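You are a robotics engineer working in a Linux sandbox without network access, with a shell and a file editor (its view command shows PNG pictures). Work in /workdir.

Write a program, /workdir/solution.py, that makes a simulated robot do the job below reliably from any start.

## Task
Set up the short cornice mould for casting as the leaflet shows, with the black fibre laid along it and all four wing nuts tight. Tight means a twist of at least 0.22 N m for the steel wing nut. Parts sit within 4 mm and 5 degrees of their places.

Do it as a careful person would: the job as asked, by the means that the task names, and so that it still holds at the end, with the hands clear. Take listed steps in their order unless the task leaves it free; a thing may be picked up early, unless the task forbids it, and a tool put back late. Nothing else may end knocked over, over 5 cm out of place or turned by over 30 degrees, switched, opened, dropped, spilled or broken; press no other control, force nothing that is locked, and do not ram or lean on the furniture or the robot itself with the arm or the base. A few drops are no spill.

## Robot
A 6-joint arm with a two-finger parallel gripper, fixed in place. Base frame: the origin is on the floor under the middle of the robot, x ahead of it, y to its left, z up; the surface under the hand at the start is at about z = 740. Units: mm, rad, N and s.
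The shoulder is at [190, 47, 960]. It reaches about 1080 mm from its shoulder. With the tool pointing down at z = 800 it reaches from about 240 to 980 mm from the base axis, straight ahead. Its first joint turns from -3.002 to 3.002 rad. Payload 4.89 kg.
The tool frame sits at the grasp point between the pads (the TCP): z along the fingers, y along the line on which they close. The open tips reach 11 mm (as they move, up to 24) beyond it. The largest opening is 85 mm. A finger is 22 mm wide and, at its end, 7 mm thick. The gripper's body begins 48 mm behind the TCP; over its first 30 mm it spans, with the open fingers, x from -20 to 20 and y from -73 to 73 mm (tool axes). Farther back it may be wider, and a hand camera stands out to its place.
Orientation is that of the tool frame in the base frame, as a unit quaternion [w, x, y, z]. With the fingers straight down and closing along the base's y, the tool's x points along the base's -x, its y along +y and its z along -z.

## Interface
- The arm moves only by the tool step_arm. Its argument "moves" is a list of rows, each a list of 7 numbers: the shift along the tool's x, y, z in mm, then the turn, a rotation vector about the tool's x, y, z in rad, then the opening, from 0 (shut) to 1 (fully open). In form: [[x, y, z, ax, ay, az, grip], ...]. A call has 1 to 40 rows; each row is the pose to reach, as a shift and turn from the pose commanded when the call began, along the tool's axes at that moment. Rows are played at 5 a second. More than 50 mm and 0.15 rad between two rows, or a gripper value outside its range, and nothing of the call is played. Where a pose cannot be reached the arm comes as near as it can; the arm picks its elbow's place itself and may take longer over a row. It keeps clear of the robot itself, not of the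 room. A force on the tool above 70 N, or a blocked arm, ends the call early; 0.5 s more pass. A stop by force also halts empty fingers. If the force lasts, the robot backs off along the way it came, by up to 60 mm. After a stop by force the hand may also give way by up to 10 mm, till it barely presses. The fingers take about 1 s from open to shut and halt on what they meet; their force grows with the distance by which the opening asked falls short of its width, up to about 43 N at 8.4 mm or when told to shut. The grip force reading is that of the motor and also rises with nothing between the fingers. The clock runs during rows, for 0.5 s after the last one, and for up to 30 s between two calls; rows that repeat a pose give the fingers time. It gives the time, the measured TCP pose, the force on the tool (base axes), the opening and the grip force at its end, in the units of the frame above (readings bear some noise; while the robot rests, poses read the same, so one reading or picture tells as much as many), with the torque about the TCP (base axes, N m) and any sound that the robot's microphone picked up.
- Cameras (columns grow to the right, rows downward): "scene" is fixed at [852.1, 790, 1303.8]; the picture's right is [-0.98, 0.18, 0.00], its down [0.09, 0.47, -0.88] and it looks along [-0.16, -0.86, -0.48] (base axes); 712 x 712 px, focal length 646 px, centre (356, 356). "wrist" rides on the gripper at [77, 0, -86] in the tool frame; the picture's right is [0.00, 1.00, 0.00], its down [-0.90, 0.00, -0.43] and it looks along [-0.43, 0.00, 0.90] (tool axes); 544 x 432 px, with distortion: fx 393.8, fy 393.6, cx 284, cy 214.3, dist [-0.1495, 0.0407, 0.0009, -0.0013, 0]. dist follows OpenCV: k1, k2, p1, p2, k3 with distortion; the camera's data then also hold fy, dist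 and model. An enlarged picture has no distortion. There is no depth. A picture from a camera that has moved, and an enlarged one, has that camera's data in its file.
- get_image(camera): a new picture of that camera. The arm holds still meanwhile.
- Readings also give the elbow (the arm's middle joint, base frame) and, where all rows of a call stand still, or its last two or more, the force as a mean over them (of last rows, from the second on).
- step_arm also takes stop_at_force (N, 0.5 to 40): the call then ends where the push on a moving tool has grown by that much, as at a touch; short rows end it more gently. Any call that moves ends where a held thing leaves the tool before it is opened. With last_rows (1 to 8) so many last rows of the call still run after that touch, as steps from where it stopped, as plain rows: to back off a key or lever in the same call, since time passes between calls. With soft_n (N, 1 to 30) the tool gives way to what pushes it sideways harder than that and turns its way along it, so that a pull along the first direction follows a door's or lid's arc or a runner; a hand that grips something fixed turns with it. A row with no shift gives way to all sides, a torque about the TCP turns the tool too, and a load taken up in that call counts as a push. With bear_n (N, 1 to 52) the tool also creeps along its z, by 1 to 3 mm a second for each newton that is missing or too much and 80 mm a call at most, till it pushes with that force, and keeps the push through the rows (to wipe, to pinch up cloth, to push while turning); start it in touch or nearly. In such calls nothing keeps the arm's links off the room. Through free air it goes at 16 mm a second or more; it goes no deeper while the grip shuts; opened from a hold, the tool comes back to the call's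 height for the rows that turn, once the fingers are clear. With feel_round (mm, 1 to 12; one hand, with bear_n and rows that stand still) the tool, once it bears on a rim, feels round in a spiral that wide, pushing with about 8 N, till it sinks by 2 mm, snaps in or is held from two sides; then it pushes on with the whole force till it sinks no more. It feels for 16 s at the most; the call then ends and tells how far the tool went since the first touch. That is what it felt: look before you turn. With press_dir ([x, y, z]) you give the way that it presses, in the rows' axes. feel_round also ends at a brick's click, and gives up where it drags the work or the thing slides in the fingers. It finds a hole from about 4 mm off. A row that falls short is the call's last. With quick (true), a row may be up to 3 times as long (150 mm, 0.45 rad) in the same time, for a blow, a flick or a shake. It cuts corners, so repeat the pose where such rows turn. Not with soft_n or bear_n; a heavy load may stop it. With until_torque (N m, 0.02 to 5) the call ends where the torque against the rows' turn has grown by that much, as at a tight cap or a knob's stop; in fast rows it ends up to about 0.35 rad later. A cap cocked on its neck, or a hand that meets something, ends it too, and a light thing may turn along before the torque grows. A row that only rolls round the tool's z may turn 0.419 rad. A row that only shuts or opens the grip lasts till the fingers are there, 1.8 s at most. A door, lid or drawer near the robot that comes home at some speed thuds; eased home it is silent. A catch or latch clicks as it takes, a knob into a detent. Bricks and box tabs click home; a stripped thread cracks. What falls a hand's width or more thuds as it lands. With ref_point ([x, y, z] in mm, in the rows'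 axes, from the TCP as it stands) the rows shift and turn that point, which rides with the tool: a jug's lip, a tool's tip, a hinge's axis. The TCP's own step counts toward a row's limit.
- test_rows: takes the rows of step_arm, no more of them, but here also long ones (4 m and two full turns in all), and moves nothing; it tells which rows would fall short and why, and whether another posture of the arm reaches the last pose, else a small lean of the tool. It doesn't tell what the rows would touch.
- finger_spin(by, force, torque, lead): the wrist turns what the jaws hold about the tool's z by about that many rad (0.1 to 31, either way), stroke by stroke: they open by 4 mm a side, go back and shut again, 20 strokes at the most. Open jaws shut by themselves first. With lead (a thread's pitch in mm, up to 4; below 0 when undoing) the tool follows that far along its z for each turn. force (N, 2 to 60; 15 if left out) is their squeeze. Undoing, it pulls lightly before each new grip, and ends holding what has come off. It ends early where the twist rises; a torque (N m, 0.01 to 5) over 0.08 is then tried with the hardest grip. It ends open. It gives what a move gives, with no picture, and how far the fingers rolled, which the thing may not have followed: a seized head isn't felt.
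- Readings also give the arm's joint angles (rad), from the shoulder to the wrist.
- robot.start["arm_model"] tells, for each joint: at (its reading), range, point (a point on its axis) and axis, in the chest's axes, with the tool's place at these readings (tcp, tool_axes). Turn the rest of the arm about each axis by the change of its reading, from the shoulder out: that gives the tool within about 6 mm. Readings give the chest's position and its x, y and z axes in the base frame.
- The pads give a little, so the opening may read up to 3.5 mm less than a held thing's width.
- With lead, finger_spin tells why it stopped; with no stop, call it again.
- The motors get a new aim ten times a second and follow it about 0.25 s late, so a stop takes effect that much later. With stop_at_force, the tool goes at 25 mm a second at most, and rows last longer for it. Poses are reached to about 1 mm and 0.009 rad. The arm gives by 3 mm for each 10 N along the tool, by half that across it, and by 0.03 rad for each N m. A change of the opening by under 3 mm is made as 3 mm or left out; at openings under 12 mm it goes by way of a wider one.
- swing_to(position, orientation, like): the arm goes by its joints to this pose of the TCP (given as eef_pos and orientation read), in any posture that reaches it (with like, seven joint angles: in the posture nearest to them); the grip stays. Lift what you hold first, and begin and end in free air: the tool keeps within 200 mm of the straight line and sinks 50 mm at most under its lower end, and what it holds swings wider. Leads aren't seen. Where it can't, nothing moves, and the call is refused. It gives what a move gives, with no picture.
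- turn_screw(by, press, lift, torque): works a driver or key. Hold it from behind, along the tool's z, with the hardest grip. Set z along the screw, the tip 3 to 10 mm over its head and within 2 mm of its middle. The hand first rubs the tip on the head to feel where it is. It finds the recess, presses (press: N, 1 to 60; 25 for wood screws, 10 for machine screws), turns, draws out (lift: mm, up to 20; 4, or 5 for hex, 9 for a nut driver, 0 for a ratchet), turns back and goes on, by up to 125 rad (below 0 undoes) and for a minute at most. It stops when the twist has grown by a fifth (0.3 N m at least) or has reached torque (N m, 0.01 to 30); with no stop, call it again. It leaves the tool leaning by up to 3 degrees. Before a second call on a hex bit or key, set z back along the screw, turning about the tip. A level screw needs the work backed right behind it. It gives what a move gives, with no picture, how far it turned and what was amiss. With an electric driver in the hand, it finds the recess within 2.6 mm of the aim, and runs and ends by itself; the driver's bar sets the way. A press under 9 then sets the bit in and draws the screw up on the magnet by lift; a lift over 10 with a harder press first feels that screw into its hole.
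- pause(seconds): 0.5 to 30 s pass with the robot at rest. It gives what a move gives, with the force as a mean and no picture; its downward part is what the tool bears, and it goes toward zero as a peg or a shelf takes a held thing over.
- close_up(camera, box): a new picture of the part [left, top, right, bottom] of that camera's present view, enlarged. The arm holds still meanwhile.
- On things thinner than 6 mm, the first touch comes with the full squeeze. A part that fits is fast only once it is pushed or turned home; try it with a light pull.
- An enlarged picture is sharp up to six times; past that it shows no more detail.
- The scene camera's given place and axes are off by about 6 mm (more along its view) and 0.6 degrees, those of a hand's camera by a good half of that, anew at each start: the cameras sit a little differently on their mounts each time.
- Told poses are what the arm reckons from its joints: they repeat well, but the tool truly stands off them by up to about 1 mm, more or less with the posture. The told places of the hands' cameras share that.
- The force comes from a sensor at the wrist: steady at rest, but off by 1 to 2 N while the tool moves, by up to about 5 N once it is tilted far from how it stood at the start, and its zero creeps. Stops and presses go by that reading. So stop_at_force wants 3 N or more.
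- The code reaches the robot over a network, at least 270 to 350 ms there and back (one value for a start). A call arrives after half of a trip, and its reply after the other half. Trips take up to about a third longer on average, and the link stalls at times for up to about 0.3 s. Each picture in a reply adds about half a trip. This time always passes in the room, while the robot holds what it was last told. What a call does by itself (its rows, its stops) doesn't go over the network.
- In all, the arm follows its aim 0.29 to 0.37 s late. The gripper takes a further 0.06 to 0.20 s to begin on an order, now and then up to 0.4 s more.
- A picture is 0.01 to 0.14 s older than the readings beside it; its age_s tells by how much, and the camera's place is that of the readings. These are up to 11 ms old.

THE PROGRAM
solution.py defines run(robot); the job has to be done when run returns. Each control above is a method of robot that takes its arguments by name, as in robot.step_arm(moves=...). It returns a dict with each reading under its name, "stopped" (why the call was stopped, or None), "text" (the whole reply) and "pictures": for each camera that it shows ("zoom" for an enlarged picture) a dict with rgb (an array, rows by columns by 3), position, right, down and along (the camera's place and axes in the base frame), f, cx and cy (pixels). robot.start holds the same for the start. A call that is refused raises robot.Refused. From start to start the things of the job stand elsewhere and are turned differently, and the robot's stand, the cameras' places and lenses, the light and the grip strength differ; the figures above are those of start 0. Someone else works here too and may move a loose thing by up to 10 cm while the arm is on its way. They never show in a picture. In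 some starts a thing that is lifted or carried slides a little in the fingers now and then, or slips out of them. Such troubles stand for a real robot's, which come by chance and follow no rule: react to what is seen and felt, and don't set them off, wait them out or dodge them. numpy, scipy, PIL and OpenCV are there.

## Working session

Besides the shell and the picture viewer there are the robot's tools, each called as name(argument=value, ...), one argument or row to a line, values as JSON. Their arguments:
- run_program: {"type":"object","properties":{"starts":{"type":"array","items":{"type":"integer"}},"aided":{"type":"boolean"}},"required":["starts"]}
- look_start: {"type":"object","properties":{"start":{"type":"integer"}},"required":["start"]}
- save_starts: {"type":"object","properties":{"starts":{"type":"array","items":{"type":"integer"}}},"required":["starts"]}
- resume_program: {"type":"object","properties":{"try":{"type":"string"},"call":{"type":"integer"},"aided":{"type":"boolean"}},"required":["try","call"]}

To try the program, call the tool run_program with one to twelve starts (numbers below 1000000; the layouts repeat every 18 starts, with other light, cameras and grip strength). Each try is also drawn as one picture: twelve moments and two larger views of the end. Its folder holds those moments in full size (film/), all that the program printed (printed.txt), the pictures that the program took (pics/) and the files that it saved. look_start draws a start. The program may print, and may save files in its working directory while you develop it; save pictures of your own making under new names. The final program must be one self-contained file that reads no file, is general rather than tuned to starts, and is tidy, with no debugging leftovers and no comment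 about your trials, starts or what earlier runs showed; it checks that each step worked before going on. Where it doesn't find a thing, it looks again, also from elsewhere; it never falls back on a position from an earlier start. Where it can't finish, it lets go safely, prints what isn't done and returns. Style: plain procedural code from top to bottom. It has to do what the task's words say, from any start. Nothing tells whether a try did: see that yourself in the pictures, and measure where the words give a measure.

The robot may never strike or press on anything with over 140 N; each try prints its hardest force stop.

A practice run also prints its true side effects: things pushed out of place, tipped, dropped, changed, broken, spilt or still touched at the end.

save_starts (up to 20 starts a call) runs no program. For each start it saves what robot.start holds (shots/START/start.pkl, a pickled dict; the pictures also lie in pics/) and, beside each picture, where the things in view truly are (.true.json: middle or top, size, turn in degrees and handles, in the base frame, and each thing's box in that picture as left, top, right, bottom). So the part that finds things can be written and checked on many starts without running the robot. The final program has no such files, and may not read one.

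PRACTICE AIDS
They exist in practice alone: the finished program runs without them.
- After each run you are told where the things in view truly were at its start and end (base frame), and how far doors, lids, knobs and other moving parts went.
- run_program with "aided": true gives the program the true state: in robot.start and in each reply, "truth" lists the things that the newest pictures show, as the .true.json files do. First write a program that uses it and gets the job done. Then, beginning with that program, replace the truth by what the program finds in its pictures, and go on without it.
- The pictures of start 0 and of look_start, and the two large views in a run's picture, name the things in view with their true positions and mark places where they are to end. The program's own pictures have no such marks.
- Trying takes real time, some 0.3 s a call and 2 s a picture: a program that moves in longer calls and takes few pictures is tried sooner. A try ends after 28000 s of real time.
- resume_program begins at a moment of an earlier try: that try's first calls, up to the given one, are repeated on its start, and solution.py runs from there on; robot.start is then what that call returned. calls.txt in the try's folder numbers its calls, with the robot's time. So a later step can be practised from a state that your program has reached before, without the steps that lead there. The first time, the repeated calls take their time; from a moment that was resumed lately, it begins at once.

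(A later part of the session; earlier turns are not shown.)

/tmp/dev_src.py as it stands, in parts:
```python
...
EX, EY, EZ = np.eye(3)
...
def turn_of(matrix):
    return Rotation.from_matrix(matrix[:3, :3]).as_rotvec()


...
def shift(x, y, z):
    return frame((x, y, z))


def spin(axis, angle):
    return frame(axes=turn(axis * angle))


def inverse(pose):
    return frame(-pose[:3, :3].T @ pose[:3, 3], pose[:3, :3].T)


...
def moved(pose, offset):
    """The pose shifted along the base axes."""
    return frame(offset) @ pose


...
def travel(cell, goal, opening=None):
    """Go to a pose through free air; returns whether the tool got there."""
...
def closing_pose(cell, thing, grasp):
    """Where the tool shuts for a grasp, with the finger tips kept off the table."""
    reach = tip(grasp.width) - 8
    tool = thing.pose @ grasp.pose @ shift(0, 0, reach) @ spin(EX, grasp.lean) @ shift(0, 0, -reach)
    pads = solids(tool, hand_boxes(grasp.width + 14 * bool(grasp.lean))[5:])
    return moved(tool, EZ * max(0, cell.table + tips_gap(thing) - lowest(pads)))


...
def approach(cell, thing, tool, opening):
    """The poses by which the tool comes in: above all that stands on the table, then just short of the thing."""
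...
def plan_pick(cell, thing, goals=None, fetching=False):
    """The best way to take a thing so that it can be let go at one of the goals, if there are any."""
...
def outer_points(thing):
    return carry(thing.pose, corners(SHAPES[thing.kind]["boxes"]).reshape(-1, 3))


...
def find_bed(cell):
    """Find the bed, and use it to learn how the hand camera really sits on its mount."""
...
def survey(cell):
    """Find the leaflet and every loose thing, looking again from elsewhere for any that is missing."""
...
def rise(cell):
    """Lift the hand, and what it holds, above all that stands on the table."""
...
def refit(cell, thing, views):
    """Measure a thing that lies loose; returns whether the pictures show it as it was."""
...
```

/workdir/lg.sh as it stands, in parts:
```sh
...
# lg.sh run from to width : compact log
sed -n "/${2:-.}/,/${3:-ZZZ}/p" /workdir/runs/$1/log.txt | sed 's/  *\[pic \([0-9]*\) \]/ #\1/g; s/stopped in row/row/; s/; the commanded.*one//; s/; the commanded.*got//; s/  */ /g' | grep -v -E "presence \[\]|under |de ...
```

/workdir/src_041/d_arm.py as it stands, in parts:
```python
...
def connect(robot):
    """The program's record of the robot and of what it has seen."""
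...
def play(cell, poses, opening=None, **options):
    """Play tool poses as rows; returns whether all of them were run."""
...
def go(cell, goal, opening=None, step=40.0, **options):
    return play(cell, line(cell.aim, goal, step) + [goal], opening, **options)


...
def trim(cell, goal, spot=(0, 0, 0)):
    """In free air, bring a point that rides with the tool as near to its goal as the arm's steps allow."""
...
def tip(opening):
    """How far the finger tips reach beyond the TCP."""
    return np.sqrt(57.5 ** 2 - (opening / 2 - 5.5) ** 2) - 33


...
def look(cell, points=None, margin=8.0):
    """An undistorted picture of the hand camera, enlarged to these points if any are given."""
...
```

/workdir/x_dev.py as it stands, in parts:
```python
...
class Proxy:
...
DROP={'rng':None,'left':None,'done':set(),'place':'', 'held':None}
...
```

```bash
cd /workdir; for f in runs/0[34]*/log.txt; do s=$(echo $f | sed 's/.*start\([0-9]*\).*/\1/'); grep -h -A7 "pick wad cost [1-9][0-9]\." $f | grep "pick wad\|shut\|LOST" | sed 's/  */ /g; s/lean 0.0//' | cut -c1-100 | tr '\n' '|' | sed "s/^/L$((s%18)) $(basename $(dirname $f)): /; s/| pick/\n     pick/g" ; echo; done | grep -v '^$' | grep -v "036_" | cut -c1-190 | sort -s -k1,1 | head -5 >/dev/null
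python3 - <<'EOF'
import re,glob
for f in sorted(glob.glob('runs/03[1345]_*/log.txt')+glob.glob('runs/04*/log.txt'),key=lambda f:int(re.search(r'start(\d+)',f)[1])%18):
    L=open(f).read().split('\n'); s=int(re.search(r'start(\d+)',f)[1])
    for i,l in enumerate(L):
        m=re.search(r'pick wad cost ([\d.]+) at (\[[^\]]*\]) open ([\d.]+) lean \S+ G (.*)',l)
        if m and float(m[1])>=10:
            nxt=[]
            for k in L[i+1:i+40]:
                if re.match(r'  pick|==',k): break
                nxt.append(k)
            t='\n'.join(nxt); w=re.search(r'shut ([\d.]+)',t)
            print('L%d'%(s%18),f.split('/')[1].replace('_start',':'),m[1],re.sub(' +',' ',m[2]),m[3][:4],re.sub(' +',' ',m[4]),w and w[1],'INJ' if 'INJECT' in t else 'LOST' if 'LOST' in t else 'RETIRE' if 'retire' in t else 'ok')
EOF
```

```text
L0 035:108 20.6 [-383.3 149.5 -17.6] 85.0 [ 1.1 10.4 21.9] [-0.2 -0.6 -0.8] 58.5 LOST
L0 034:36 20.6 [-382.6 149.9 -17.7] 85.0 [ 1.1 10.4 21.9] [-0.2 -0.6 -0.8] 56.8 ok
L0 034:72 20.6 [-383. 149.7 -17.9] 85.0 [ 1.1 10.4 21.9] [-0.2 -0.6 -0.8] 56.0 ok
L0 031:54 20.1 [-382.7 149.5 -17.8] 85.0 [ 1.1 10.4 30.5] [-0.2 -0.6 -0.8] 0.0 RETIRE
L0 035:90 20.6 [-383.4 149.3 -17.9] 85.0 [ 1.1 10.4 21.9] [-0.2 -0.6 -0.8] 56.4 ok
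L0 033:72 17.4 [-382.9 149.9 -18.1] 84.4 [ 3.9 9.7 22.9] [-0.3 -0.6 -0.8] 23.9 ok
L0 034:0 20.6 [-383. 149.4 -18.1] 85.0 [ 1.1 10.4 21.9] [-0.2 -0.6 -0.8] 56.3 ok
L0 034:18 20.6 [-382.7 149.8 -17.9] 85.0 [ 1.1 10.4 21.9] [-0.2 -0.6 -0.8] 56.9 ok
L0 041:144 17.6 [-382.2 150.4 -17.9] 85.0 [-0.5 17.7 21.3] [ 0. -0.7 -0.7] 27.6 RETIRE
L0 041:144 23.6 [-403. 146.6 -17.1] 85.0 [ 4. 16.3 22.4] [-0.2 -0.6 -0.8] 27.2 RETIRE
L0 040:126 24.2 [-383. 150.1 -18.1] 67.0 [ 6.8 10.1 25.8] [-0.5 -0.5 -0.8] 32.6 LOST
L0 042:180 21.9 [-383.5 149.2 -17.9] 85.0 [ 1.1 10.4 21.9] [-0.2 -0.6 -0.8] 55.4 ok
L0 042:162 21.9 [-382.6 149.4 -17.9] 85.0 [ 1.1 10.4 21.9] [-0.2 -0.6 -0.8] 57.3 LOST
L0 042:162 16.9 [ 81.1 201.6 -6.9] 85.0 [-2.3 -4. 18.8] [ 0.1 0.7 -0.7] 60.0 ok
L1 035:91 13.3 [-359.8 59.9 -17.4] 82.7 [-0.5 0.9 19.9] [ 0. -0.2 -1. ] 60.8 ok
L1 033:73 13.3 [-360. 60.1 -17.5] 82.7 [-0.5 0.9 19.9] [ 0. -0.2 -1. ] 59.2 ok
L1 040:127 15.0 [-360.3 59.6 -17.3] 63.2 [-9.2 0.6 26.8] [ 0.3 -0.1 -0.9] 33.6 ok
L1 041:145 13.3 [-359.9 59.4 -17.4] 82.7 [-0.5 0.9 19.9] [ 0. -0.2 -1. ] 60.0 ok
L2 040:128 19.8 [-448.4 69.3 -17.1] 60.3 [11.9 1.1 26.5] [-0.6 0. -0.8] 31.6 ok
L4 033:76 13.8 [-429.8 142.3 -17.9] 85.0 [-0.5 3.8 21.6] [ 0. -0.5 -0.9] 60.1 ok
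L4 040:130 17.5 [-429.7 141.4 -17.8] 85.0 [-0.5 5.1 21.6] [ 0. -0.6 -0.8] 61.6 ok
L4 041:148 13.8 [-429.6 142. -18. ] 85.0 [-0.5 3.8 21.6] [ 0. -0.5 -0.9] 60.0 LOST
L4 041:148 21.0 [-479.6 71.6 -8.6] 59.1 [ -6.2 -15.6 29.8] [ 0.2 0.5 -0.8] None ok
L4 041:148 25.3 [-479.3 71.5 -8.2] 84.8 [ 0.5 -10.3 21.6] [ 0.2 0.2 -1. ] 27.1 RETIRE
L5 035:113 12.9 [-398.3 15.9 -17.6] 85.0 [-0.5 -2.3 19.9] [ 0. 0.2 -1. ] 60.8 ok
L5 033:77 12.9 [-397.8 16. -17.7] 85.0 [-0.5 -2.3 19.9] [ 0. 0.2 -1. ] 60.0 ok
L5 035:95 12.9 [-397.8 15.6 -17.8] 85.0 [-0.5 -2.3 19.9] [ 0. 0.2 -1. ] 60.8 ok
L5 040:131 15.6 [-397.6 16.2 -17.4] 85.0 [-0.5 -2.3 19.9] [ 0. 0.2 -1. ] 58.8 ok
L8 035:98 14.4 [-481.6 101.7 -17.6] 85.0 [-0.5 -6.6 21.6] [ 0. 0.6 -0.8] 28.0 RETIRE
L8 035:98 13.9 [-369.9 166.5 -17.8] 85.0 [-0.5 -5.3 21.6] [ 0. 0.5 -0.9] 27.6 RETIRE
L8 035:98 16.4 [-504.1 115.1 -17.3] 63.0 [-13.7 -3.6 26.2] [ 0.6 0.3 -0.8] 37.2 ok
L8 035:98 14.3 [-374.2 199.1 -17.7] 85.0 [-0.5 -6.6 21.6] [-0. 0.6 -0.8] 61.2 LOST
L8 041:134 14.4 [-481.9 101.3 -17.7] 85.0 [-0.5 -6.6 21.6] [ 0. 0.6 -0.8] 61.5 ok
L8 041:134 13.8 [-370.3 166.5 -17.8] 85.0 [-0.5 -5.3 21.6] [ 0. 0.5 -0.9] 46.2 LOST
L8 041:134 14.3 [-372. 196.8 -17.2] 85.0 [-0.5 -6.6 21.6] [-0. 0.6 -0.8] 61.5 ok
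L8 041:134 15.7 [281.3 82.2 -2.6] 85.0 [ 3.7 6.9 22.4] [-0.2 -0.4 -0.9] 43.2 LOST
L8 041:134 13.9 [279.2 79.8 -13.7] 85.0 [ 1.1 0.8 17.4] [-0.1 -0.2 -1. ] 61.2 ok
L8 042:152 14.4 [-481.8 102.1 -17.9] 85.0 [-0.5 -6.6 21.6] [ 0. 0.6 -0.8] 59.8 ok
L8 042:152 13.3 [-370.3 167. -17.9] 85.0 [-0.5 -3.8 21.1] [ 0. 0.3 -0.9] 59.8 ok
L9 041:135 16.7 [-74.1 128.3 -18.2] 85.0 [-0.1 0.4 18.7] [ 0. 0. -1.] 58.3 ok
L10 041:136 15.1 [-389. -68.5 -17. ] 85.0 [-0.5 -0.7 26.9] [ 0. -0. -1.] 29.2 LOST
L11 031:65 13.3 [-433. 94.1 -17.4] 85.0 [-0.5 2.4 21. ] [-0. -0.3 -0.9] 61.3 ok
L11 042:155 13.3 [-432. 95.2 -17.9] 85.0 [-0.5 2.4 21.1] [-0. -0.3 -0.9] 59.6 LOST
L11 042:155 13.3 [-432.4 95.1 -16.5] 85.0 [-0.5 2.4 21.1] [-0. -0.3 -0.9] 58.0 LOST
L11 042:155 13.8 [-432.7 102.1 -16.1] 85.0 [-0.5 3.8 21.6] [ 0. -0.5 -0.9] 60.5 LOST
L11 041:137 13.3 [-432.8 94.2 -17.8] 85.0 [-0.5 2.4 21.1] [-0. -0.3 -0.9] 60.0 INJ
L11 041:137 14.4 [-89.3 166.3 -17.6] 85.0 [-0.5 6.9 19.9] [-0. -0.2 -1. ] 60.3 ok
```

```bash
cd /workdir; for f in runs/042_*/log.txt; do echo "$(basename $(dirname $f)) retire $(grep -c retire $f) again $(grep -c 'look again' $f) fetch $(grep -c 'fetch.*True' $f) felt $(grep -c felt $f) short $(grep -c 'route short' $f) drift $(grep -c drift $f) STOP $(grep -c STOPPED $f) STUCK $(grep -c STUCK $f) FAIL $(grep -c FAILED $f) picks $(grep -c ' pick ' $f) nutpicks $(grep -c ' pick nut' $f) places $(grep -c '^==' $f)"; done; cat src/j_nut.py
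```

```text
042_start150 retire 1 again 1 fetch 0 felt 1 short 0 drift 0 STOP 1 STUCK 0 FAIL 0 picks 24 nutpicks 9 places 19
042_start151 retire 3 again 4 fetch 0 felt 1 short 0 drift 4 STOP 1 STUCK 0 FAIL 0 picks 27 nutpicks 9 places 19
042_start152 retire 1 again 3 fetch 3 felt 1 short 0 drift 3 STOP 2 STUCK 0 FAIL 0 picks 28 nutpicks 11 places 19
042_start153 retire 0 again 0 fetch 0 felt 2 short 1 drift 3 STOP 2 STUCK 0 FAIL 0 picks 25 nutpicks 8 places 19
042_start154 retire 0 again 0 fetch 0 felt 0 short 0 drift 2 STOP 0 STUCK 0 FAIL 0 picks 23 nutpicks 8 places 19
042_start155 retire 0 again 7 fetch 3 felt 0 short 0 drift 0 STOP 4 STUCK 0 FAIL 3 picks 5 nutpicks 0 places 4
042_start156 retire 0 again 0 fetch 0 felt 2 short 0 drift 2 STOP 2 STUCK 0 FAIL 0 picks 23 nutpicks 8 places 19
042_start157 retire 0 again 0 fetch 1 felt 1 short 0 drift 1 STOP 0 STUCK 0 FAIL 0 picks 25 nutpicks 8 places 19
042_start158 retire 1 again 1 fetch 0 felt 0 short 0 drift 4 STOP 0 STUCK 0 FAIL 0 picks 24 nutpicks 9 places 19
042_start159 retire 0 again 0 fetch 0 felt 1 short 0 drift 7 STOP 0 STUCK 0 FAIL 0 picks 25 nutpicks 8 places 19
042_start162 retire 0 again 4 fetch 2 felt 0 short 0 drift 6 STOP 1 STUCK 0 FAIL 0 picks 26 nutpicks 8 places 19
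042_start180 retire 0 again 0 fetch 1 felt 3 short 0 drift 2 STOP 2 STUCK 0 FAIL 0 picks 24 nutpicks 8 places 19

# ---------------------------------------------------------------- wing nuts

LEAD, WRIST_END, HUB, HUB_GRIP, SNUG, TIGHT = 1.25, 2.8, 14.0, 3.5, 0.15, 0.42


def nut_goals(cell, place, thing):
    """A nut that lies is first stood on a side rule; one that stands goes on its stud."""
    if not stands_up(thing):
        return stands(cell)
    return [(0, moved(seat(cell, place), (STUD_TOP - RULE_TOP) * EZ) @ spin(EZ, yaw)) for yaw in np.arange(4) * np.pi / 2]


def on_axis(cell, spot, roll):
    """The tool straight down at a spot, with the wrist at a given angle."""
    joints = solve(cell, frame(spot) @ DOWN, 0)
    return frame(spot) @ DOWN @ spin(EZ, roll - joints[5])


def roll_by(cell, angle, sink=0.0, step=0.4, **options):
    """Turn the tool about its own axis, or about that of the nut that it holds, while it sinks. Above zero tightens."""
    count = int(np.ceil(abs(angle) / step))
    axis = inverse(cell.grasp) @ DOWN if cell.held else np.eye(4)
    poses = [moved(cell.aim @ axis @ spin(EZ, angle * k / count) @ inverse(axis), -sink * k / count * EZ)
             for k in range(1, count + 1)]
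    done = True
    for first in range(0, count, int(3 / step)):
        done = done and play(cell, poses[first:first + int(3 / step)], **options)
    return done


def start_thread(cell, place):
    """Set the held nut on its stud and turn it till it has caught; returns whether it has."""
    top = moved(seat(cell, place), (STUD_TOP - RULE_TOP) * EZ)
    goal = on_axis(cell, carry(top, cell.grasp[2, 3] * EZ), -WRIST_END) @ inverse(cell.grasp)
    goal = frame(top[:3, 3]) @ spin(EZ, heading(goal[:3, 0]))
    if not bring(cell, goal, 30):
        return False
    for attempt in range(4):
        go(cell, moved(goal, 6 * EZ) @ cell.grasp, step=12)
        if not holding(cell):
            return False
        if cell.grasp[2, 2] > -0.995 or cell.gripped - cell.width > 1.3:
            break
        aside = 0.7 * bool(attempt) * turn(EZ * 2.1 * attempt) @ EX
        trim(cell, moved(goal, 6 * EZ + aside) @ cell.grasp, inverse(cell.grasp)[:3, 3])
        print('    nut over', (inverse(top) @ cell.tool @ inverse(cell.grasp))[:3, 3], 'j6', cell.joints[5])  #dbg
        free = cell.force
        lower(cell, goal, -4, 3)
        for _ in range(3):
            if cell.force[2] - free[2] < 1.8:
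                play(cell, [moved(cell.aim, -EZ)] * 3)
        print('    pressed', height_over(cell, goal), cell.force - free)  #dbg
        if roll_by(cell, 2 * WRIST_END, 2 * WRIST_END * LEAD / (2 * np.pi), 0.13, until_torque=0.2):
            play(cell, [cell.aim] * 2)
            print('    turned', (inverse(top) @ cell.tool @ inverse(cell.grasp))[:3, 3], cell.force - free, cell.moment)  #dbg
            for lift in (2, 1, 1):
                play(cell, [moved(cell.aim, lift * EZ)] * 3)
                print('    pull', height_over(cell, goal), cell.force - free)  #dbg
                if free[2] - cell.force[2] > 2.5:
                    play(cell, [frame(cell.tool[:3, 3] - EZ, cell.aim[:3, :3])] * 2)
                    return True
        print('    not caught', cell.stopped)  #dbg
        roll_by(cell, -WRIST_END - cell.joints[5], -2, 0.13)
    rise(cell)
    return False


def grip_hub(cell, thing):
    """Roll the open hand back and shut it on a nut's hub, with the wings between the pads; returns whether it holds."""
    lowest_roll = -WRIST_END + 0.1
    tool = moved(thing.pose @ DOWN, (HUB_GRIP + tip(HUB)) * EZ)
    roll = lowest_roll + (solve(cell, tool, 0)[5] - lowest_roll) % np.pi
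    jaws(cell, 48)
    roll_by(cell, roll - cell.joints[5])
    trim(cell, frame(tool[:3, 3], cell.aim[:3, :3]))
    cell.untwisted = cell.moment[2]
    play(cell, [cell.aim] * 2, 0)
    print('    hub', cell.width, 'j6', round(cell.joints[5], 2), 'tips', round(cell.tool[2, 3] - tip(HUB) - thing.pose[2, 3], 1), cell.force, cell.moment)  #dbg
    return abs(cell.width - HUB) < 4


def see_nut(cell, thing):
    """Measure how high a nut sits on its stud and how it is turned; returns whether it is there."""
    view = look(cell, outer_points(thing), 10)
    fits = [fit(SHAPES["nut"], thing.pose @ spin(EZ, yaw), [view], (0.5, 0.5, 1, 0, 0, 0.3), (3, 2, 1, 0.6))
            for yaw in np.arange(8) * np.pi / 8]
    pose, share, _ = max(fits, key=lambda option: option[1])
    print('    see nut', round(share, 2), (inverse(thing.pose) @ pose)[:3, 3], 1000 * turn_of(inverse(thing.pose) @ pose))  #dbg
    if share > 0.5:
        thing.pose = frame(np.r_[thing.pose[:2, 3], pose[2, 3]], pose[:3, :3])
    return share > 0.5


def tighten(cell):
    """Turn on in small steps till the twist is reached or the grip gives; returns the greatest twist."""
    twist = most = cell.moment[2] - cell.untwisted
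    while most - 0.1 < twist < TIGHT and cell.joints[5] < WRIST_END + 0.1 and abs(cell.width - HUB) < 4:
        play(cell, [cell.aim @ spin(EZ, np.clip(0.7 * (TIGHT - twist), 0.05, 0.12))] * 2)
        twist = cell.moment[2] - cell.untwisted
        most = max(most, twist)
        print('      tighten', round(twist, 3), round(cell.joints[5], 2), cell.width)  #dbg
    return most


def run_down(cell, place, thing):
    """Turn a nut down its stud, half a turn at a time, and tighten it; returns whether it is tight."""
    home = seat(cell, place)[:3, 3]
    for _ in range(16):
        if not grip_hub(cell, thing):
            return False
        roll = cell.joints[5]
        twist = 0.0 if roll_by(cell, WRIST_END - roll, 0, 0.2, until_torque=SNUG) else tighten(cell)
        turned = cell.joints[5] - roll
        thing.pose = thing.pose @ spin(EZ, -turned)
        thing.pose[2, 3] = max(home[2], thing.pose[2, 3] - turned * LEAD / (2 * np.pi))
        print('    stroke', round(turned, 2), 'z', round(thing.pose[2, 3] - home[2], 1), 'twist', round(twist, 3), round(cell.moment[2] - cell.untwisted, 3), cell.force)  #dbg
        if twist >= TIGHT - 0.06:
            return True
    return False


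def screw_home(cell, place):
    """Run a nut that has caught down its stud; returns whether it is tight and seen to sit on the rule."""
    thing, home = place.thing, seat(cell, place)[:3, 3]
    over = on_axis(cell, thing.pose[:3, 3] + 60 * EZ, -WRIST_END)
    if apart(cell.aim, over)[0] > 45 and not travel(cell, over, 48):
        return False
    tight = run_down(cell, place, thing)
    jaws(cell, 48)
    go(cell, moved(cell.aim, 35 * EZ), step=12)
    if see_nut(cell, thing):
        return tight and thing.pose[2, 3] < home[2] + 2.5
    if look_again(cell, thing) and np.linalg.norm(thing.pose[:2, 3] - home[:2]) < 3 and stands_up(thing):
        thing.pose = frame(np.r_[home[:2], thing.pose[2, 3]]) @ spin(EZ, heading(thing.pose[:3, 0]))
    else:
        thing.placed, place.thing = False, None
    return False


def fasten(cell, place):
    """Get a wing nut on to its stud and tight."""
    if not cell.before:
        record_mould(cell)
    for _ in range(10):
        if place.thing:
            if screw_home(cell, place):
                return True
            continue
        if not take(cell, "nut", lambda thing: nut_goals(cell, place, thing)):
            return False
        thing = cell.held
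        if not stands_up(thing):
            if set_down(cell, stands(cell)):
                spot = np.r_[thing.pose[:2, 3], cell.bed.pose[2, 3] + RULE_TOP]
                thing.pose, thing.odd = frame(spot) @ spin(EZ, heading(thing.pose[:3, 0])), True
        elif start_thread(cell, place):
            spot = seat(cell, place)[:3, 3] + (STUD_TOP - RULE_TOP - 1.1) * EZ
            thing.pose = frame(spot) @ spin(EZ, heading((cell.tool @ inverse(cell.grasp))[:3, 0]))
            cell.held, thing.placed, place.thing = None, True, thing
        if cell.held:
            park(cell)
    return False
```

```bash
cd /workdir; for s in 150 151 152 158; do echo "--- $s"; grep -B9 -A6 retire runs/042_start$s/log.txt | sed 's/  *\[pic \([0-9]*\) \]/ #\1/g; s/stopped in row/row/; s/; the commanded.*one//; s/  */ /g' | grep -v -E "presence \[\]|under |depth error|recognise|suspect|drift" | cut -c1-140; done | head -90; grep -h STOPPED runs/042_*/log.txt | sed 's/[0-9]\+/N/g' | cut -c1-120 | sort | uniq -c
```

```text
--- 150
 tighten 0.43 0.26 14.7
 stroke 0.6 z 0.1 twist 0.43 0.43 [ 1.1 -0.1 -0.1]
 #209 see nut 0.89 [-0.8 0.4 -0.2] [ -0. -0. 448.7]
== far_right_wing_nut call 209 t=421 cpu=28
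 pick nut cost 2.8 at [481.8 37.9 -10.9] open 61 lean 0.0 G [-0. 16.3 15.1] [ 0. -1. -0.]
 #212 refit nut 0.96 [-0.1 0.3 -0.5] [ 0.1 5.3 -0.1]
 down True [ 0.7 -0.4 -0.4] [ 0.1 -0.8 0.4]
 shut 0.0 21.2 [ 0.2 -0.9 0.3]
 retire None
 look again nut
 seen 0.77 [493.6 -27.6 -7. ] up [0.0, 0.87, -0.49] yaw 143
--- 151
 aligned [-0.1 -0.2 18.9] [ 0.5 1.9 -3.7]
 lower -1.5 [0.4 0.1 1.3] [ 1.5 1.2 -0.8] [-0.2 0.2 0.1] True
 #799 #801 inspect left bridge 0.99 [ 0.8 -0.3 0.4] [ 0. -0. 0.2]
== right_bridge call 801 t=1614 cpu=45
 pick bridge cost 5.4 at [-358.7 141.7 -17.4] open 38 lean -0.49 G [-3. 0. 39.4] [ 0.2 0. -1. ]
 #804 refit bridge 0.97 [-0.4 -0.3 0.1] [0.1 0.3 3.6]
 down True [-0.3 0.1 0.6] [1.4 1.4 0.2]
 shut 22.5 43.4 [1.4 1.4 0.9]
 retire None
 look again bridge
 seen 0.98 [-359. 142. -17.9] up [0.0, 0.0, 1.0] yaw 65
 pick bridge cost 5.5 at [-359. 142. -17.9] open 38 lean 0.49 G [-3. 0. 39.4] [ 0.2 0. -1. ]
 #825 refit bridge 0.99 [ 0. -0.3 0.3] [-0.1 -0.2 0.3]
 down True [-0.6 -0.2 -0. ] [0.2 1.2 0.7]
 shut 22.0 43.8 [-0.2 1.5 1. ]
 retire None
 look again bridge
 seen 0.98 [-360. 142.4 -17.7] up [-0.0, -0.0, 1.0] yaw 71
 pick bridge cost 5.5 at [-360. 142.4 -17.7] open 38 lean -0.49 G [-3. 0. 39.4] [ 0.2 0. -1. ]
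 #846 refit bridge 0.97 [-0. -0.2 0. ] [0.1 0.6 0.6]
 down True [ 0.2 -0.3 0.4] [ 0.3 0.3 -0.5]
 shut 22.5 43.5 [0.5 0.5 0.1]
 retire None
 look again bridge
 seen 0.97 [-360.4 142.6 -17.8] up [0.0, -0.0, 1.0] yaw 77
 pick bridge cost 5.4 at [-360.4 142.6 -17.8] open 38 lean -0.3 G [-8.7 0. 40.1] [ 0.5 0. -0.9]
--- 152
 stroke 0.78 z 0.1 twist 0.44 0.44 [-0.7 0.6 0. ]
 #413 see nut 0.92 [ 0.4 -0.4 0.2] [ 0. 0. 443.1]
== near_left_wing_nut call 413 t=838 cpu=54
 pick nut cost 2.8 at [ 345.6 -155.6 -10. ] open 61 lean 0.0 G [ 0. 16.3 15.1] [-0. -1. -0.]
 #416 refit nut 0.95 [ 0.1 0.2 -0.1] [ 0.1 -15.5 0. ]
 down True [-0.2 0.5 -0.4] [0.5 0.3 0.5]
 shut 0.0 25.7 [0.4 0.5 0.6]
 retire None
 look again nut
 seen 0.89 [ 396.6 -109.7 -6.7] up [0.0, -0.86, -0.5] yaw 92
 pick nut cost 7.8 at [ 396.6 -109.7 -6.7] open 50 lean 0.0 G [ 0. -16.5 3.4] [-0. 0.9 0.3]
--- 158
 stroke 0.63 z 0.1 twist 0.42 0.42 [-1. 0.3 0.1]
 #205 see nut 0.92 [-0.9 0.4 -0.5] [ -0. -0. 459.3]
== far_right_wing_nut call 205 t=423 cpu=30
 pick nut cost 3.0 at [ 419.9 -162.6 -11.5] open 61 lean 0.0 G [-0. 16.3 15.1] [ 0. -1. 0.]
 #208 refit nut 0.93 [0.5 0.5 0.1] [ 0. -1.6 -0. ]
 down True [ 0.1 0.3 -0.3] [-0.4 0.2 0.7]
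 shut 0.0 20.5 [-0.4 0.3 0.6]
 retire None
 look again nut
 seen 0.81 [ 379.6 -129.4 -7.8] up [0.0, 0.88, -0.47] yaw 58
 pick nut cost 6.9 at [ 379.6 -129.4 -7.8] open 61 lean 0.0 G [ 0. 17. 3.9] [-0. -0.9 0.3]
      9     STOPPED N stopped in row N: it sank and bears again, or is held from two sides; the commanded pose is now the measur
      6     STOPPED N stopped in row N: the held thing left the tool; the commanded pose is now the measured one
```

```bash
cd /workdir; cat > t42.py <<'EOF'
import re,glob,numpy as np,collections
rows=[]
for f in sorted(glob.glob('runs/03[35]_*/log.txt')+glob.glob('runs/04*/log.txt')):
    L=open(f).read().split('\n')
    for i,l in enumerate(L):
        m=re.search(r'pick nut cost ([\d.]+) at \[([^\]]*)\] open ([\d.]+) lean \S+ G \[([^\]]*)\] \[([^\]]*)\]',l)
        if not m: continue
        nxt=[]
        for k in L[i+1:i+14]:
            if re.match(r'  pick|==',k): break
            nxt.append(k)
        t='\n'.join(nxt); w=re.search(r'shut ([\d.]+) ([\d.]+) \[([^\]]*)\]',t); d=re.search(r'down (\w+) \[([^\]]*)\] \[([^\]]*)\]',t); r=re.search(r'refit nut ([\d.]+) \[([^\]]*)\] \[([^\]]*)\]',t)
        if not w or not r: continue
        A=lambda s:np.array(s.split(),float)
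        rows.append(dict(run=f.split('/')[1],cost=float(m[1]),at=A(m[2]),G=A(m[4]),Z=A(m[5]),w=float(w[1]),d=A(d[2]),df=A(d[3]),r=A(r[2]),rt=A(r[3]),sh=float(r[1]),F=A(w[3])))
if __name__=='__main__':
    groups=collections.defaultdict(list)
    for r in rows:
        key=(tuple(np.round(abs(r['Z']),1)),tuple(np.round(abs(r['G'])/2)*2)) if r['cost']<10 else 'rough'
        groups[str(key).replace('np.float64','')].append(r)
    for k,v in sorted(groups.items(),key=lambda kv:-len(kv[1]))[:14]: print(k,len(v),'bad',sum(not 35<r['w']<45 for r in v) if k!='rough' else sum(r['w']<3 for r in v))
    for r in rows:
        if r['cost']<10 and not 35<r['w']<45: print(r['run'],r['cost'],r['at'],r['G'],r['Z'],r['w'],'d',r['d'],'refit',r['sh'],r['r'],r['rt'])
EOF
python3 t42.py; grep -n "WING\|NUT" src/b_shapes.py; grep -n "def tip" -A8 src/*.py; grep -n "def jaws" -A10 src/d_arm.py; grep -n "def resting" -A22 src/e_find.py;  grep -n "def settle" -A22 src/e_find.py
```

```text
(((0.0), (0.0), (1.0)), ((0.0), (0.0), (30.0))) 245 bad 1
(((0.0), (1.0), (0.0)), ((0.0), (16.0), (16.0))) 184 bad 7
rough 24 bad 0
(((0.3), (1.0), (0.0)), ((4.0), (14.0), (20.0))) 21 bad 2
(((0.0), (0.9), (0.3)), ((0.0), (16.0), (4.0))) 12 bad 0
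(((0.0), (1.0), (0.0)), ((0.0), (18.0), (16.0))) 5 bad 0
(((0.0), (0.9), (0.3)), ((0.0), (18.0), (14.0))) 5 bad 0
(((0.0), (0.0), (1.0)), ((0.0), (0.0), (2.0))) 5 bad 1
(((0.0), (1.0), (0.0)), ((0.0), (16.0), (6.0))) 4 bad 0
(((0.0), (0.2), (1.0)), ((0.0), (2.0), (4.0))) 4 bad 0
(((0.0), (1.0), (0.2)), ((0.0), (18.0), (18.0))) 3 bad 0
(((0.0), (0.9), (0.4)), ((0.0), (16.0), (4.0))) 3 bad 0
(((0.0), (0.8), (0.6)), ((0.0), (18.0), (20.0))) 3 bad 0
(((0.0), (0.9), (0.5)), ((0.0), (18.0), (18.0))) 3 bad 0
033_start85 2.8 [ 314.  -141.2  -10.4] [ 0.  16.3 15.1] [-0. -1. -0.] 0.0 d [0.2 0.2 0.1] refit 0.96 [0.8 0.2 0.7] [ 0.1 -3.2 -0. ]
035_start91 3.3 [ 350.9 -172.4    2. ] [ 0.  -0.  -2.6] [-0.  0.  1.] 0.0 d [-0.2  0.6  0.5] refit 0.82 [-0.2  0.1 -0.1] [ 0.1  0.1 -1.3]
035_start95 3.1 [470.7 -38.2 -10.8] [ 0.  16.3 15.1] [-0. -1. -0.] 0.0 d [0.4 0.3 0.2] refit 0.97 [0.4 0.4 0.6] [ 0.  12.2  0. ]
040_start121 2.8 [ 314.2 -141.2  -10.5] [ 0.  16.3 15.1] [-0. -1. -0.] 0.0 d [ 0.3 -0.3 -0.5] refit 0.96 [1.  0.3 0.1] [ 0.1 -9.3 -0. ]
040_start125 5.3 [457.4  38.6  -9.9] [ 0.  16.3 15.1] [-0. -1. -0.] 0.0 d [ 0.7  0.2 -0.6] refit 0.93 [-0.4  0.   0.1] [-0.2 19.   0. ]
041_start136 2.2 [ 161.3 -210.1  -18.5] [ 0.   0.  29.5] [ 0.  0. -1.] 0.0 d [-0.1 -0.6  0. ] refit 0.87 [-0.3  0.1  0.4] [-0.1  0.1 -4.9]
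041_start137 5.7 [ 323.3 -206.9  -10.6] [-3.9 13.8 19.6] [ 0.3 -1.  -0. ] 0.0 d [-0.2 -0.5 -0.6] refit 0.94 [ 0.4  0.3 -0.1] [-1.3  4.8  0.2]
041_start145 6.0 [563.5 -86.1 -10.4] [ 3.9 13.7 19.7] [-0.3 -1.  -0. ] 3.5 d [-0.1 -0.3 -0. ] refit 0.91 [-0.2  0.3 -0. ] [ 0.3  1.8 -0.1]
042_start150 2.8 [481.8  37.9 -10.9] [-0.  16.3 15.1] [ 0. -1. -0.] 0.0 d [ 0.7 -0.4 -0.4] refit 0.96 [-0.1  0.3 -0.5] [ 0.1  5.3 -0.1]
042_start152 2.8 [ 345.6 -155.6  -10. ] [ 0.  16.3 15.1] [-0. -1. -0.] 0.0 d [-0.2  0.5 -0.4] refit 0.95 [ 0.1  0.2 -0.1] [  0.1 -15.5   0. ]
042_start158 3.0 [ 419.9 -162.6  -11.5] [-0.  16.3 15.1] [ 0. -1.  0.] 0.0 d [ 0.1  0.3 -0.3] refit 0.93 [0.5 0.5 0.1] [ 0.  -1.6 -0. ]
54:WING = [(7.3, 1.2), (12.1, 1.9), (19.1, 9.0), (20.6, 15.1), (18.0, 19.1), (12.9, 18.7), (6.2, 9.3)]
55:WING_TIPS = np.array([(side * 20.6, 0, 15.1) for side in SIDES])
101:        [e for a in SIDES for e in prism([(z, a * x) for x, z in WING[::-a]], 1, -1.5, 1.5)],
src/d_arm.py:148:def tip(opening):
src/d_arm.py-149-    """How far the finger tips reach beyond the TCP."""
src/d_arm.py-150-    return np.sqrt(57.5 ** 2 - (opening / 2 - 5.5) ** 2) - 33
src/d_arm.py-151-
src/d_arm.py-152-
src/d_arm.py-153-def hand_boxes(opening):
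src/d_arm.py-154-    half, end = opening / 2, tip(opening)
src/d_arm.py-155-    boxes = [box(20, 43, (-48, -100)), box(38, 38, (-100, -190)), box((-56, -30), 18, (-82, -125)),
src/d_arm.py-156-             box((60, 98), 16, (-83, -117)), box((30, 70), 8, (-100, -130))]
--
src/g_plan.py:56:def tips_gap(thing):
src/g_plan.py-57-    """How far the finger tips stay off the table; they must brush it to get hold of a wing that lies on it."""
src/g_plan.py-58-    if thing.kind != "nut":
src/g_plan.py-59-        return 1.2
src/g_plan.py-60-    low = carry(thing.pose, WING_TIPS)[:, 2].min() - carry(thing.pose, skin("nut"))[:, 2].min()
src/g_plan.py-61-    return float(np.clip(low - 5, -1.0, 1.2))
src/g_plan.py-62-
src/g_plan.py-63-
src/g_plan.py-64-def rough_holds(thing):
129:def jaws(cell, opening):
130-    play(cell, [cell.aim] * 3, opening)
131-
132-
133-def trim(cell, goal, spot=(0, 0, 0)):
134-    """In free air, bring a point that rides with the tool as near to its goal as the arm's steps allow."""
135-    for _ in range(3):
136-        twist = np.round(turn_of(goal @ inverse(cell.tool)) / ANGLE_STEP * 0.85) * ANGLE_STEP
137-        reached = frame(cell.tool[:3, 3], turn(twist) @ cell.tool[:3, :3])
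138-        offset = np.round((carry(goal, spot) - carry(reached, spot)) * 0.9)
139-        if not offset.any() and not twist.any():
194:def resting(kind, way):
195-    """A thing that is turned in some way, on the table round the origin, and its size as it lies."""
196-    points = carry(way, corners(SHAPES[kind]["boxes"]).reshape(-1, 3))
197-    low, high = points.min(0), points.max(0)
198-    return frame(-(low + high) * (0.5, 0.5, 0) - low * EZ) @ way, high - low
199-
200-
201-def plan_view(kind):
202-    """A thing as it is laid out: its pose, its outline from above, and heights at which it fills that outline."""
203-    rest, size = resting(kind, spin(EX, np.pi / 2 * (kind == "nut")))
204-    if kind == "wad":
205-        return rest, TEARDROP, (6, 11)
206-    if kind == "nut":
207-        return rest, carry(rest, [(x, 0, z) for x, z in mirrored([(7.5, 0)] + WING)])[:, :2], (7.5,)
208-    height = {"rule": RULE_TOP, "stop": NOTCH_Z}.get(kind, size[2])
209-    return rest, rectangle(*size[:2] / 2), (height * (0.65 if kind == "bridge" else 0.3), height * 0.9)
210-
211-
212-NUDGES = {"rule": [shift(x, 0, 0) for x in (0, -14, 14)],
213-          "stop": [shift(x, 0, 0) @ spin(EZ, yaw) for x, yaw in ((0, 0), (-6, 0), (6, 0), (0, -0.08), (0, 0.08))],
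214-          "bridge": [shift(x, 0, 0) for x in (0, -8, 8)]}
215-
216-
231:def settle(cell, kind, pose, views, reaches, *but):
232-    """Fit a thing that keeps its height and its slant."""
233-    give = (4, 4, 0.4, 0.002, 0.002, 0.15)
234-    pose, share, _ = fit(SHAPES[kind], pose, views, give, reaches, blockers(cell, *but), axes=np.eye(3))
235-    return grooved(cell, pose, views, *but) if kind == "rule" else pose, share
236-
237-
238-def grooved(cell, pose, views, *but):
239-    """A side rule's pose, turned round if its grooves show on the other side."""
240-    turned = pose @ spin(EZ, np.pi)
241-    shares = [fit(SHAPES["grooves"], side, views, (0.7, 0.4, 0, 0, 0, 0), (1.5, 1), blockers(cell, *but))[1]
242-              for side in (pose, turned)]
243-    print('    grooves', np.round(shares, 2).tolist())  #dbg
244-    return turned if shares[1] > shares[0] + 0.05 else pose
245-
246-
247-def find_pin(cell, views, grid, known):
248-    """The pose of the best match for a pin, which may stand, lean or lie, and how sure that is."""
249-    stack, heads = layers(cell, views, "pin", known), []
250-    disc = [(6.5 * np.cos(a), 6.5 * np.sin(a)) for a in np.arange(12) * np.pi / 6]
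251-    for level in (7.5, 15.5, 23.5, 31.5, 39.5, 47.5):
252-        scores, turns = patches(grid, footprint(grid, stack, (level - 4, level + 4)), disc, 4, [0])
253-        spot, score = peaks(grid, scores, turns, 1, 0)[0]
```

```bash
cd /workdir; sed -n 60,147p src/d_arm.py; cat > x23.py <<'EOF'

# ---- experiment: pinching a flat nut
def run(robot):
    import sys
    np.set_printoptions(suppress=True, precision=1, linewidth=250)
    out=sys.stdout; sys.stdout=open('log.txt','w',buffering=1)
    robot=Proxy(robot); DROP['rng']=np.random.default_rng(0)
    cell=connect(robot); find_bed(cell); survey(cell); rng=np.random.default_rng(int(abs(sum(robot.start['eef_pos']))*10))
    for thing in [t for t in cell.things if t.kind=='nut']:
        plan=plan_pick(cell,thing)
        if not plan or plan.grasp.cost>0.1+10/5.9: print('skip',plan and plan.grasp.cost); continue
        hover,_=approach(cell,thing,closing_pose(cell,thing,plan.grasp),plan.opening)
        if not travel(cell,hover,plan.opening) or not refit(cell,thing,[look(cell,outer_points(thing))]): continue
        tool=closing_pose(cell,thing,plan.grasp); hover,near=approach(cell,thing,tool,plan.opening)
        go(cell,near,step=20); trim(cell,near,(0,0,40)); go(cell,moved(cell.aim,tool[:3,3]-near[:3,3]),stop_at_force=5)
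        ref=cell.aim; last=cell.tool; f0=cell.force
        for k in range(24):
            how=int(rng.integers(2)); dz=int(rng.integers(-1,3)) if k else 0
            if k: play(cell,[ref@shift(0,rng.uniform(-1,1),-dz)@spin(EZ,rng.uniform(-0.03,0.03))]*2)
            rel=inverse(last)@cell.tool; h=cell.tool[2,3]-tip(41)-cell.table; last=cell.tool; w1=0
            if how: play(cell,[cell.aim]*2,38); w1=cell.width
            if not how or w1>38.5: play(cell,[cell.aim]*2,0)
            print('TRIAL',k,how,round(h,1),round(rel[1,3],1),round(1000*turn_of(rel)[2]),w1,cell.width,round(cell.force[2]-f0[2],1))
            ok=38.5<cell.width<45
            play(cell,[cell.aim]*2,plan.opening)
            if not ok or k%8==0: look(cell,outer_points(thing),25); print()
            if not ok: break
        go(cell,near); rise(cell)
    sys.stdout=out
EOF
./mk.sh z x_dev.py x23.py
```

```text
    if radius < 200 + 80 * spare:
        return None
    first = math.atan2(wrist[1], wrist[0]) - math.asin(aside / radius)
    outward, sideways = np.array([[math.cos(first), math.sin(first), 0], [-math.sin(first), math.cos(first), 0]])
    pitch = math.atan2(-z @ outward, -z[2])
    out, up = wrist @ outward - elbow * math.cos(pitch), wrist[2] + elbow * math.sin(pitch)
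    bend = (out ** 2 + up ** 2 - upper ** 2 - lower ** 2) / (2 * upper * lower)
    if abs(bend) >= 1:
        return None
    third = math.acos(bend)
    second = math.atan2(out, up) - math.atan2(lower * math.sin(third), upper + lower * bend)
    back = math.sin(pitch) * EZ - math.cos(pitch) * outward
    joints = np.array([first, second, third, second + third - pitch, math.acos(np.clip(z @ sideways, -1, 1)),
                       math.atan2(-goal[:3, 1] @ back, x @ back)])
    room = np.minimum(joints - cell.limits[:, 0], cell.limits[:, 1] - joints) - spare * JOINT_ROOM
    return joints if not spare or room.min() > 0 and off_body(joints) else None


def off_body(joints):
    """Whether the arm stays clear of the robot's body at these joint angles."""
    return -1.85 < joints[0] < min(2.1, 1.8 + 1.6 * joints[1]) and joints[4] < 2.6


def play(cell, poses, opening=None, **options):
    """Play tool poses as rows; returns whether all of them were run."""
    if opening is not None:
        cell.opening = float(np.clip(opening, 0, 85))
    for first in range(0, len(poses), 40):
        part = poses[first:first + 40]
        steps = [inverse(cell.aim) @ pose for pose in part]
        rows = [np.r_[step[:3, 3], turn_of(step), cell.opening / 85].tolist() for step in steps]
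        try:
            note(cell, cell.robot.step_arm(moves=rows, **options))
        except cell.robot.Refused as refusal:
            print("A move was refused:", refusal)
            return False
        distance, angle = apart(cell.tool, part[-1])
        failed = cell.stopped or "out of reach" in cell.text and (distance > 8 or angle > 0.08)
        if "out of reach" in cell.text: print('    REACH', round(distance, 1), round(angle, 2), cell.joints)  #dbg
        if failed or "bear_n" in options:
            cell.aim = halted([cell.aim] + part, cell.tool) if "row's line" in cell.text else cell.tool
            return not failed
        cell.aim = part[-1]
    return True


def halted(poses, tool):
    """The pose on a path that is nearest to where the tool has stopped."""
    def coordinates(pose):
        return np.r_[pose[:3, 3] - tool[:3, 3], 100 * turn_of(pose @ inverse(tool))]

    nearest = []
    for a, b in zip(poses, poses[1:]):
        here, way = coordinates(a), coordinates(b) - coordinates(a)
        share = np.clip(-here @ way / (way @ way + 1e-9), 0, 1)
        nearest.append((np.linalg.norm(here + share * way), blend(a, b, share)))
    return min(nearest, key=lambda pair: pair[0])[1]


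def line(start, goal, step=40.0, angle=0.12):
    distance, turned = apart(start, goal)
    count = int(max(1, np.ceil(distance / step), np.ceil(turned / angle)))
    return [blend(start, goal, k / count) for k in range(1, count + 1)]


def go(cell, goal, opening=None, step=40.0, **options):
    return play(cell, line(cell.aim, goal, step) + [goal], opening, **options)


def jaws(cell, opening):
    play(cell, [cell.aim] * 3, opening)


def trim(cell, goal, spot=(0, 0, 0)):
    """In free air, bring a point that rides with the tool as near to its goal as the arm's steps allow."""
    for _ in range(3):
        twist = np.round(turn_of(goal @ inverse(cell.tool)) / ANGLE_STEP * 0.85) * ANGLE_STEP
        reached = frame(cell.tool[:3, 3], turn(twist) @ cell.tool[:3, :3])
        offset = np.round((carry(goal, spot) - carry(reached, spot)) * 0.9)
        if not offset.any() and not twist.any():
            break
        better = frame(cell.aim[:3, 3] + offset, turn(twist) @ cell.aim[:3, :3])
        play(cell, line(cell.aim, better) + [better] * 2)


ANGLE_STEP = np.radians(0.5)
```

run_program(
  starts=[150,152,158,121],
)

```text
start 150: the program ran to its end; ended at 197 s after 104 calls; force stops 0; side effects: none; picture: runs/043_start150/film.png
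truly, at the start (base frame, mm): green side rule middle [516.0, 120.0, 767.0], turned 89.0 degrees; red end stop middle [604.0, 406.0, 764.0], turned -101.0 degrees; pine lath middle [685.0, -95.0, 750.0], turned 0.0 degrees; blue bridge middle [891.0, 417.0, 755.0], turned -174.0 degrees; green side rule middle [583.0, 158.0, 767.0], turned -95.0 degrees; red end stop middle [627.0, 528.0, 764.0], turned -85.0 degrees; pine lath middle [781.0, -172.0, 750.0], turned -180.0 degrees; blue bridge middle [763.0, 452.0, 755.0], turned -90.0 degrees; fibre wad middle [533.0, 621.0, 749.0], turned -161.0 degrees; fibre wad middle [745.0, 640.0, 749.0], turned 28.0 degrees; fibre wad middle [815.0, 529.0, 749.0], turned 13.0 degrees; brass pin middle [590.0, -271.0, 763.0], turned -131.0 degrees; brass pin middle [552.0, -269.0, 763.0], turned 63.0 degrees; brass pin middle [872.0, 106.0, 763.0], turned -152.0 degrees; brass pin middle [900.0, -3.0, 763.0], turned 154.0 degrees; steel wing nut middle [894.0, -237.0, 748.0], turned -96.0 degrees
truly, at the end (base frame, mm): green side rule middle [516.0, 120.0, 767.0], turned 89.0 degrees; red end stop middle [604.0, 406.0, 764.0], turned -101.0 degrees; pine lath middle [685.0, -95.0, 750.0], turned 0.0 degrees; blue bridge middle [891.0, 417.0, 755.0], turned -174.0 degrees; green side rule middle [583.0, 158.0, 767.0], turned -95.0 degrees; red end stop middle [627.0, 528.0, 764.0], turned -85.0 degrees; pine lath middle [781.0, -172.0, 750.0], turned -180.0 degrees; blue bridge middle [763.0, 452.0, 755.0], turned -90.0 degrees; fibre wad middle [533.0, 621.0, 749.0], turned -161.0 degrees; fibre wad middle [745.0, 640.0, 749.0], turned 28.0 degrees; fibre wad middle [815.0, 529.0, 749.0], turned 13.0 degrees; brass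 pin middle [590.0, -271.0, 763.0], turned -131.0 degrees; brass pin middle [552.0, -269.0, 763.0], turned 63.0 degrees; brass pin middle [872.0, 106.0, 763.0], turned -152.0 degrees; brass pin middle [900.0, -3.0, 763.0], turned 154.0 degrees; steel wing nut middle [894.0, -235.0, 747.0], turned -96.0 degrees

start 152: the program ran to its end; ended at 204 s after 108 calls; force stops 0; side effects: none; picture: runs/043_start152/film.png
truly, at the start (base frame, mm): green side rule middle [502.0, -153.0, 767.0], turned 46.0 degrees; red end stop middle [726.0, 21.0, 764.0], turned 124.0 degrees; pine lath middle [430.0, -437.0, 750.0], turned -42.0 degrees; blue bridge middle [801.0, -88.0, 755.0], turned -143.0 degrees; green side rule middle [592.0, -195.0, 767.0], turned -136.0 degrees; red end stop middle [804.0, 192.0, 764.0], turned -46.0 degrees; pine lath middle [417.0, -481.0, 750.0], turned -45.0 degrees; blue bridge middle [861.0, 60.0, 755.0], turned -40.0 degrees; fibre wad middle [856.0, 158.0, 749.0], turned -154.0 degrees; fibre wad middle [1045.0, -167.0, 749.0], turned -108.0 degrees; fibre wad middle [1077.0, -42.0, 749.0], turned -53.0 degrees; brass pin middle [426.0, -552.0, 763.0], turned 9.0 degrees; brass pin middle [505.0, -738.0, 770.0], turned -81.0 degrees; brass pin middle [696.0, -518.0, 763.0], turned 171.0 degrees; brass pin middle [352.0, -564.0, 763.0], turned 62.0 degrees; steel wing nut middle [319.0, -613.0, 748.0], turned 3.0 degrees
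truly, at the end (base frame, mm): green side rule middle [502.0, -153.0, 767.0], turned 46.0 degrees; red end stop middle [726.0, 21.0, 764.0], turned 124.0 degrees; pine lath middle [430.0, -437.0, 750.0], turned -42.0 degrees; blue bridge middle [801.0, -88.0, 755.0], turned -143.0 degrees; green side rule middle [592.0, -195.0, 767.0], turned -136.0 degrees; red end stop middle [804.0, 192.0, 764.0], turned -46.0 degrees; pine lath middle [417.0, -481.0, 750.0], turned -45.0 degrees; blue bridge middle [861.0, 60.0, 755.0], turned -40.0 degrees; fibre wad middle [856.0, 158.0, 749.0], turned -154.0 degrees; fibre wad middle [1045.0, -167.0, 749.0], turned -108.0 degrees; fibre wad middle [1077.0, -42.0, 749.0], turned -53.0 degrees; brass pin middle [426.0, -552.0, 763.0], turned 9.0 degrees; brass pin middle [505.0, -738.0, 770.0], turned -81.0 degrees; brass pin middle [696.0, -518.0, 763.0], turned 171.0 degrees; brass pin middle [352.0, -564.0, 763.0], turned 62.0 degrees; steel wing nut middle [314.0, -628.0, 746.0], turned -58.0 degrees

start 158: the program ran to its end; ended at 171 s after 86 calls; force stops 0; side effects: none; picture: runs/043_start158/film.png
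truly, at the start (base frame, mm): green side rule middle [456.0, -130.0, 767.0], turned 44.0 degrees; red end stop middle [638.0, -22.0, 764.0], turned -137.0 degrees; pine lath middle [365.0, -445.0, 750.0], turned -47.0 degrees; blue bridge middle [800.0, -188.0, 755.0], turned 42.0 degrees; green side rule middle [467.0, -242.0, 767.0], turned -137.0 degrees; red end stop middle [699.0, 41.0, 764.0], turned 88.0 degrees; pine lath middle [305.0, -462.0, 750.0], turned -44.0 degrees; blue bridge middle [815.0, -102.0, 755.0], turned -149.0 degrees; fibre wad middle [877.0, -15.0, 749.0], turned -166.0 degrees; fibre wad middle [1012.0, -202.0, 749.0], turned -21.0 degrees; fibre wad middle [909.0, 87.0, 749.0], turned -20.0 degrees; brass pin middle [649.0, -452.0, 763.0], turned 27.0 degrees; brass pin middle [565.0, -711.0, 763.0], turned -112.0 degrees; brass pin middle [440.0, -464.0, 763.0], turned 35.0 degrees; brass pin middle [278.0, -612.0, 763.0], turned -180.0 degrees; steel wing nut middle [210.0, -566.0, 748.0], turned 33.0 degrees
truly, at the end (base frame, mm): green side rule middle [456.0, -130.0, 767.0], turned 44.0 degrees; red end stop middle [638.0, -22.0, 764.0], turned -137.0 degrees; pine lath middle [365.0, -445.0, 750.0], turned -47.0 degrees; blue bridge middle [800.0, -188.0, 755.0], turned 42.0 degrees; green side rule middle [467.0, -242.0, 767.0], turned -137.0 degrees; red end stop middle [699.0, 41.0, 764.0], turned 88.0 degrees; pine lath middle [305.0, -462.0, 750.0], turned -44.0 degrees; blue bridge middle [815.0, -102.0, 755.0], turned -149.0 degrees; fibre wad middle [877.0, -15.0, 749.0], turned -166.0 degrees; fibre wad middle [1012.0, -202.0, 749.0], turned -21.0 degrees; fibre wad middle [909.0, 87.0, 749.0], turned -20.0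 degrees; brass pin middle [649.0, -452.0, 763.0], turned 27.0 degrees; brass pin middle [565.0, -711.0, 763.0], turned -112.0 degrees; brass pin middle [440.0, -464.0, 763.0], turned 35.0 degrees; brass pin middle [278.0, -612.0, 763.0], turned -180.0 degrees; steel wing nut middle [210.0, -566.0, 748.0], turned 33.0 degrees

start 121: the program ran to its end; ended at 193 s after 105 calls; force stops 0; side effects: none; picture: runs/043_start121/film.png
truly, at the start (base frame, mm): green side rule middle [319.0, 481.0, 767.0], turned 131.0 degrees; red end stop middle [68.0, 793.0, 764.0], turned 6.0 degrees; pine lath middle [629.0, 424.0, 750.0], turned 45.0 degrees; blue bridge middle [397.0, 808.0, 757.0], turned -64.0 degrees; green side rule middle [389.0, 529.0, 767.0], turned -43.0 degrees; red end stop middle [241.0, 719.0, 764.0], turned 122.0 degrees; pine lath middle [653.0, 400.0, 750.0], turned 45.0 degrees; blue bridge middle [320.0, 915.0, 755.0], turned 77.0 degrees; fibre wad middle [162.0, 729.0, 749.0], turned -127.0 degrees; fibre wad middle [232.0, 841.0, 749.0], turned -130.0 degrees; fibre wad middle [135.0, 879.0, 749.0], turned 140.0 degrees; brass pin middle [653.0, 618.0, 763.0], turned 142.0 degrees; brass pin middle [712.0, 263.0, 763.0], turned 4.0 degrees; brass pin middle [879.0, 540.0, 763.0], turned 35.0 degrees; brass pin middle [763.0, 270.0, 763.0], turned -160.0 degrees; steel wing nut middle [605.0, 217.0, 748.0], turned -9.0 degrees
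truly, at the end (base frame, mm): green side rule middle [319.0, 481.0, 767.0], turned 131.0 degrees; red end stop middle [68.0, 793.0, 764.0], turned 6.0 degrees; pine lath middle [629.0, 424.0, 750.0], turned 45.0 degrees; blue bridge middle [397.0, 808.0, 757.0], turned -64.0 degrees; green side rule middle [389.0, 529.0, 767.0], turned -43.0 degrees; red end stop middle [241.0, 719.0, 764.0], turned 122.0 degrees; pine lath middle [653.0, 400.0, 750.0], turned 45.0 degrees; blue bridge middle [320.0, 915.0, 755.0], turned 77.0 degrees; fibre wad middle [162.0, 729.0, 749.0], turned -127.0 degrees; fibre wad middle [232.0, 841.0, 749.0], turned -130.0 degrees; fibre wad middle [135.0, 879.0, 749.0], turned 140.0 degrees; brass pin middle [653.0, 618.0, 763.0], turned 142.0 degrees; brass pin middle [712.0, 263.0, 763.0], turned 4.0 degrees; brass pin middle [879.0, 540.0, 763.0], turned 35.0 degrees; brass pin middle [763.0, 270.0, 763.0], turned -160.0 degrees; steel wing nut middle [607.0, 217.0, 747.0], turned -10.0 degrees
```

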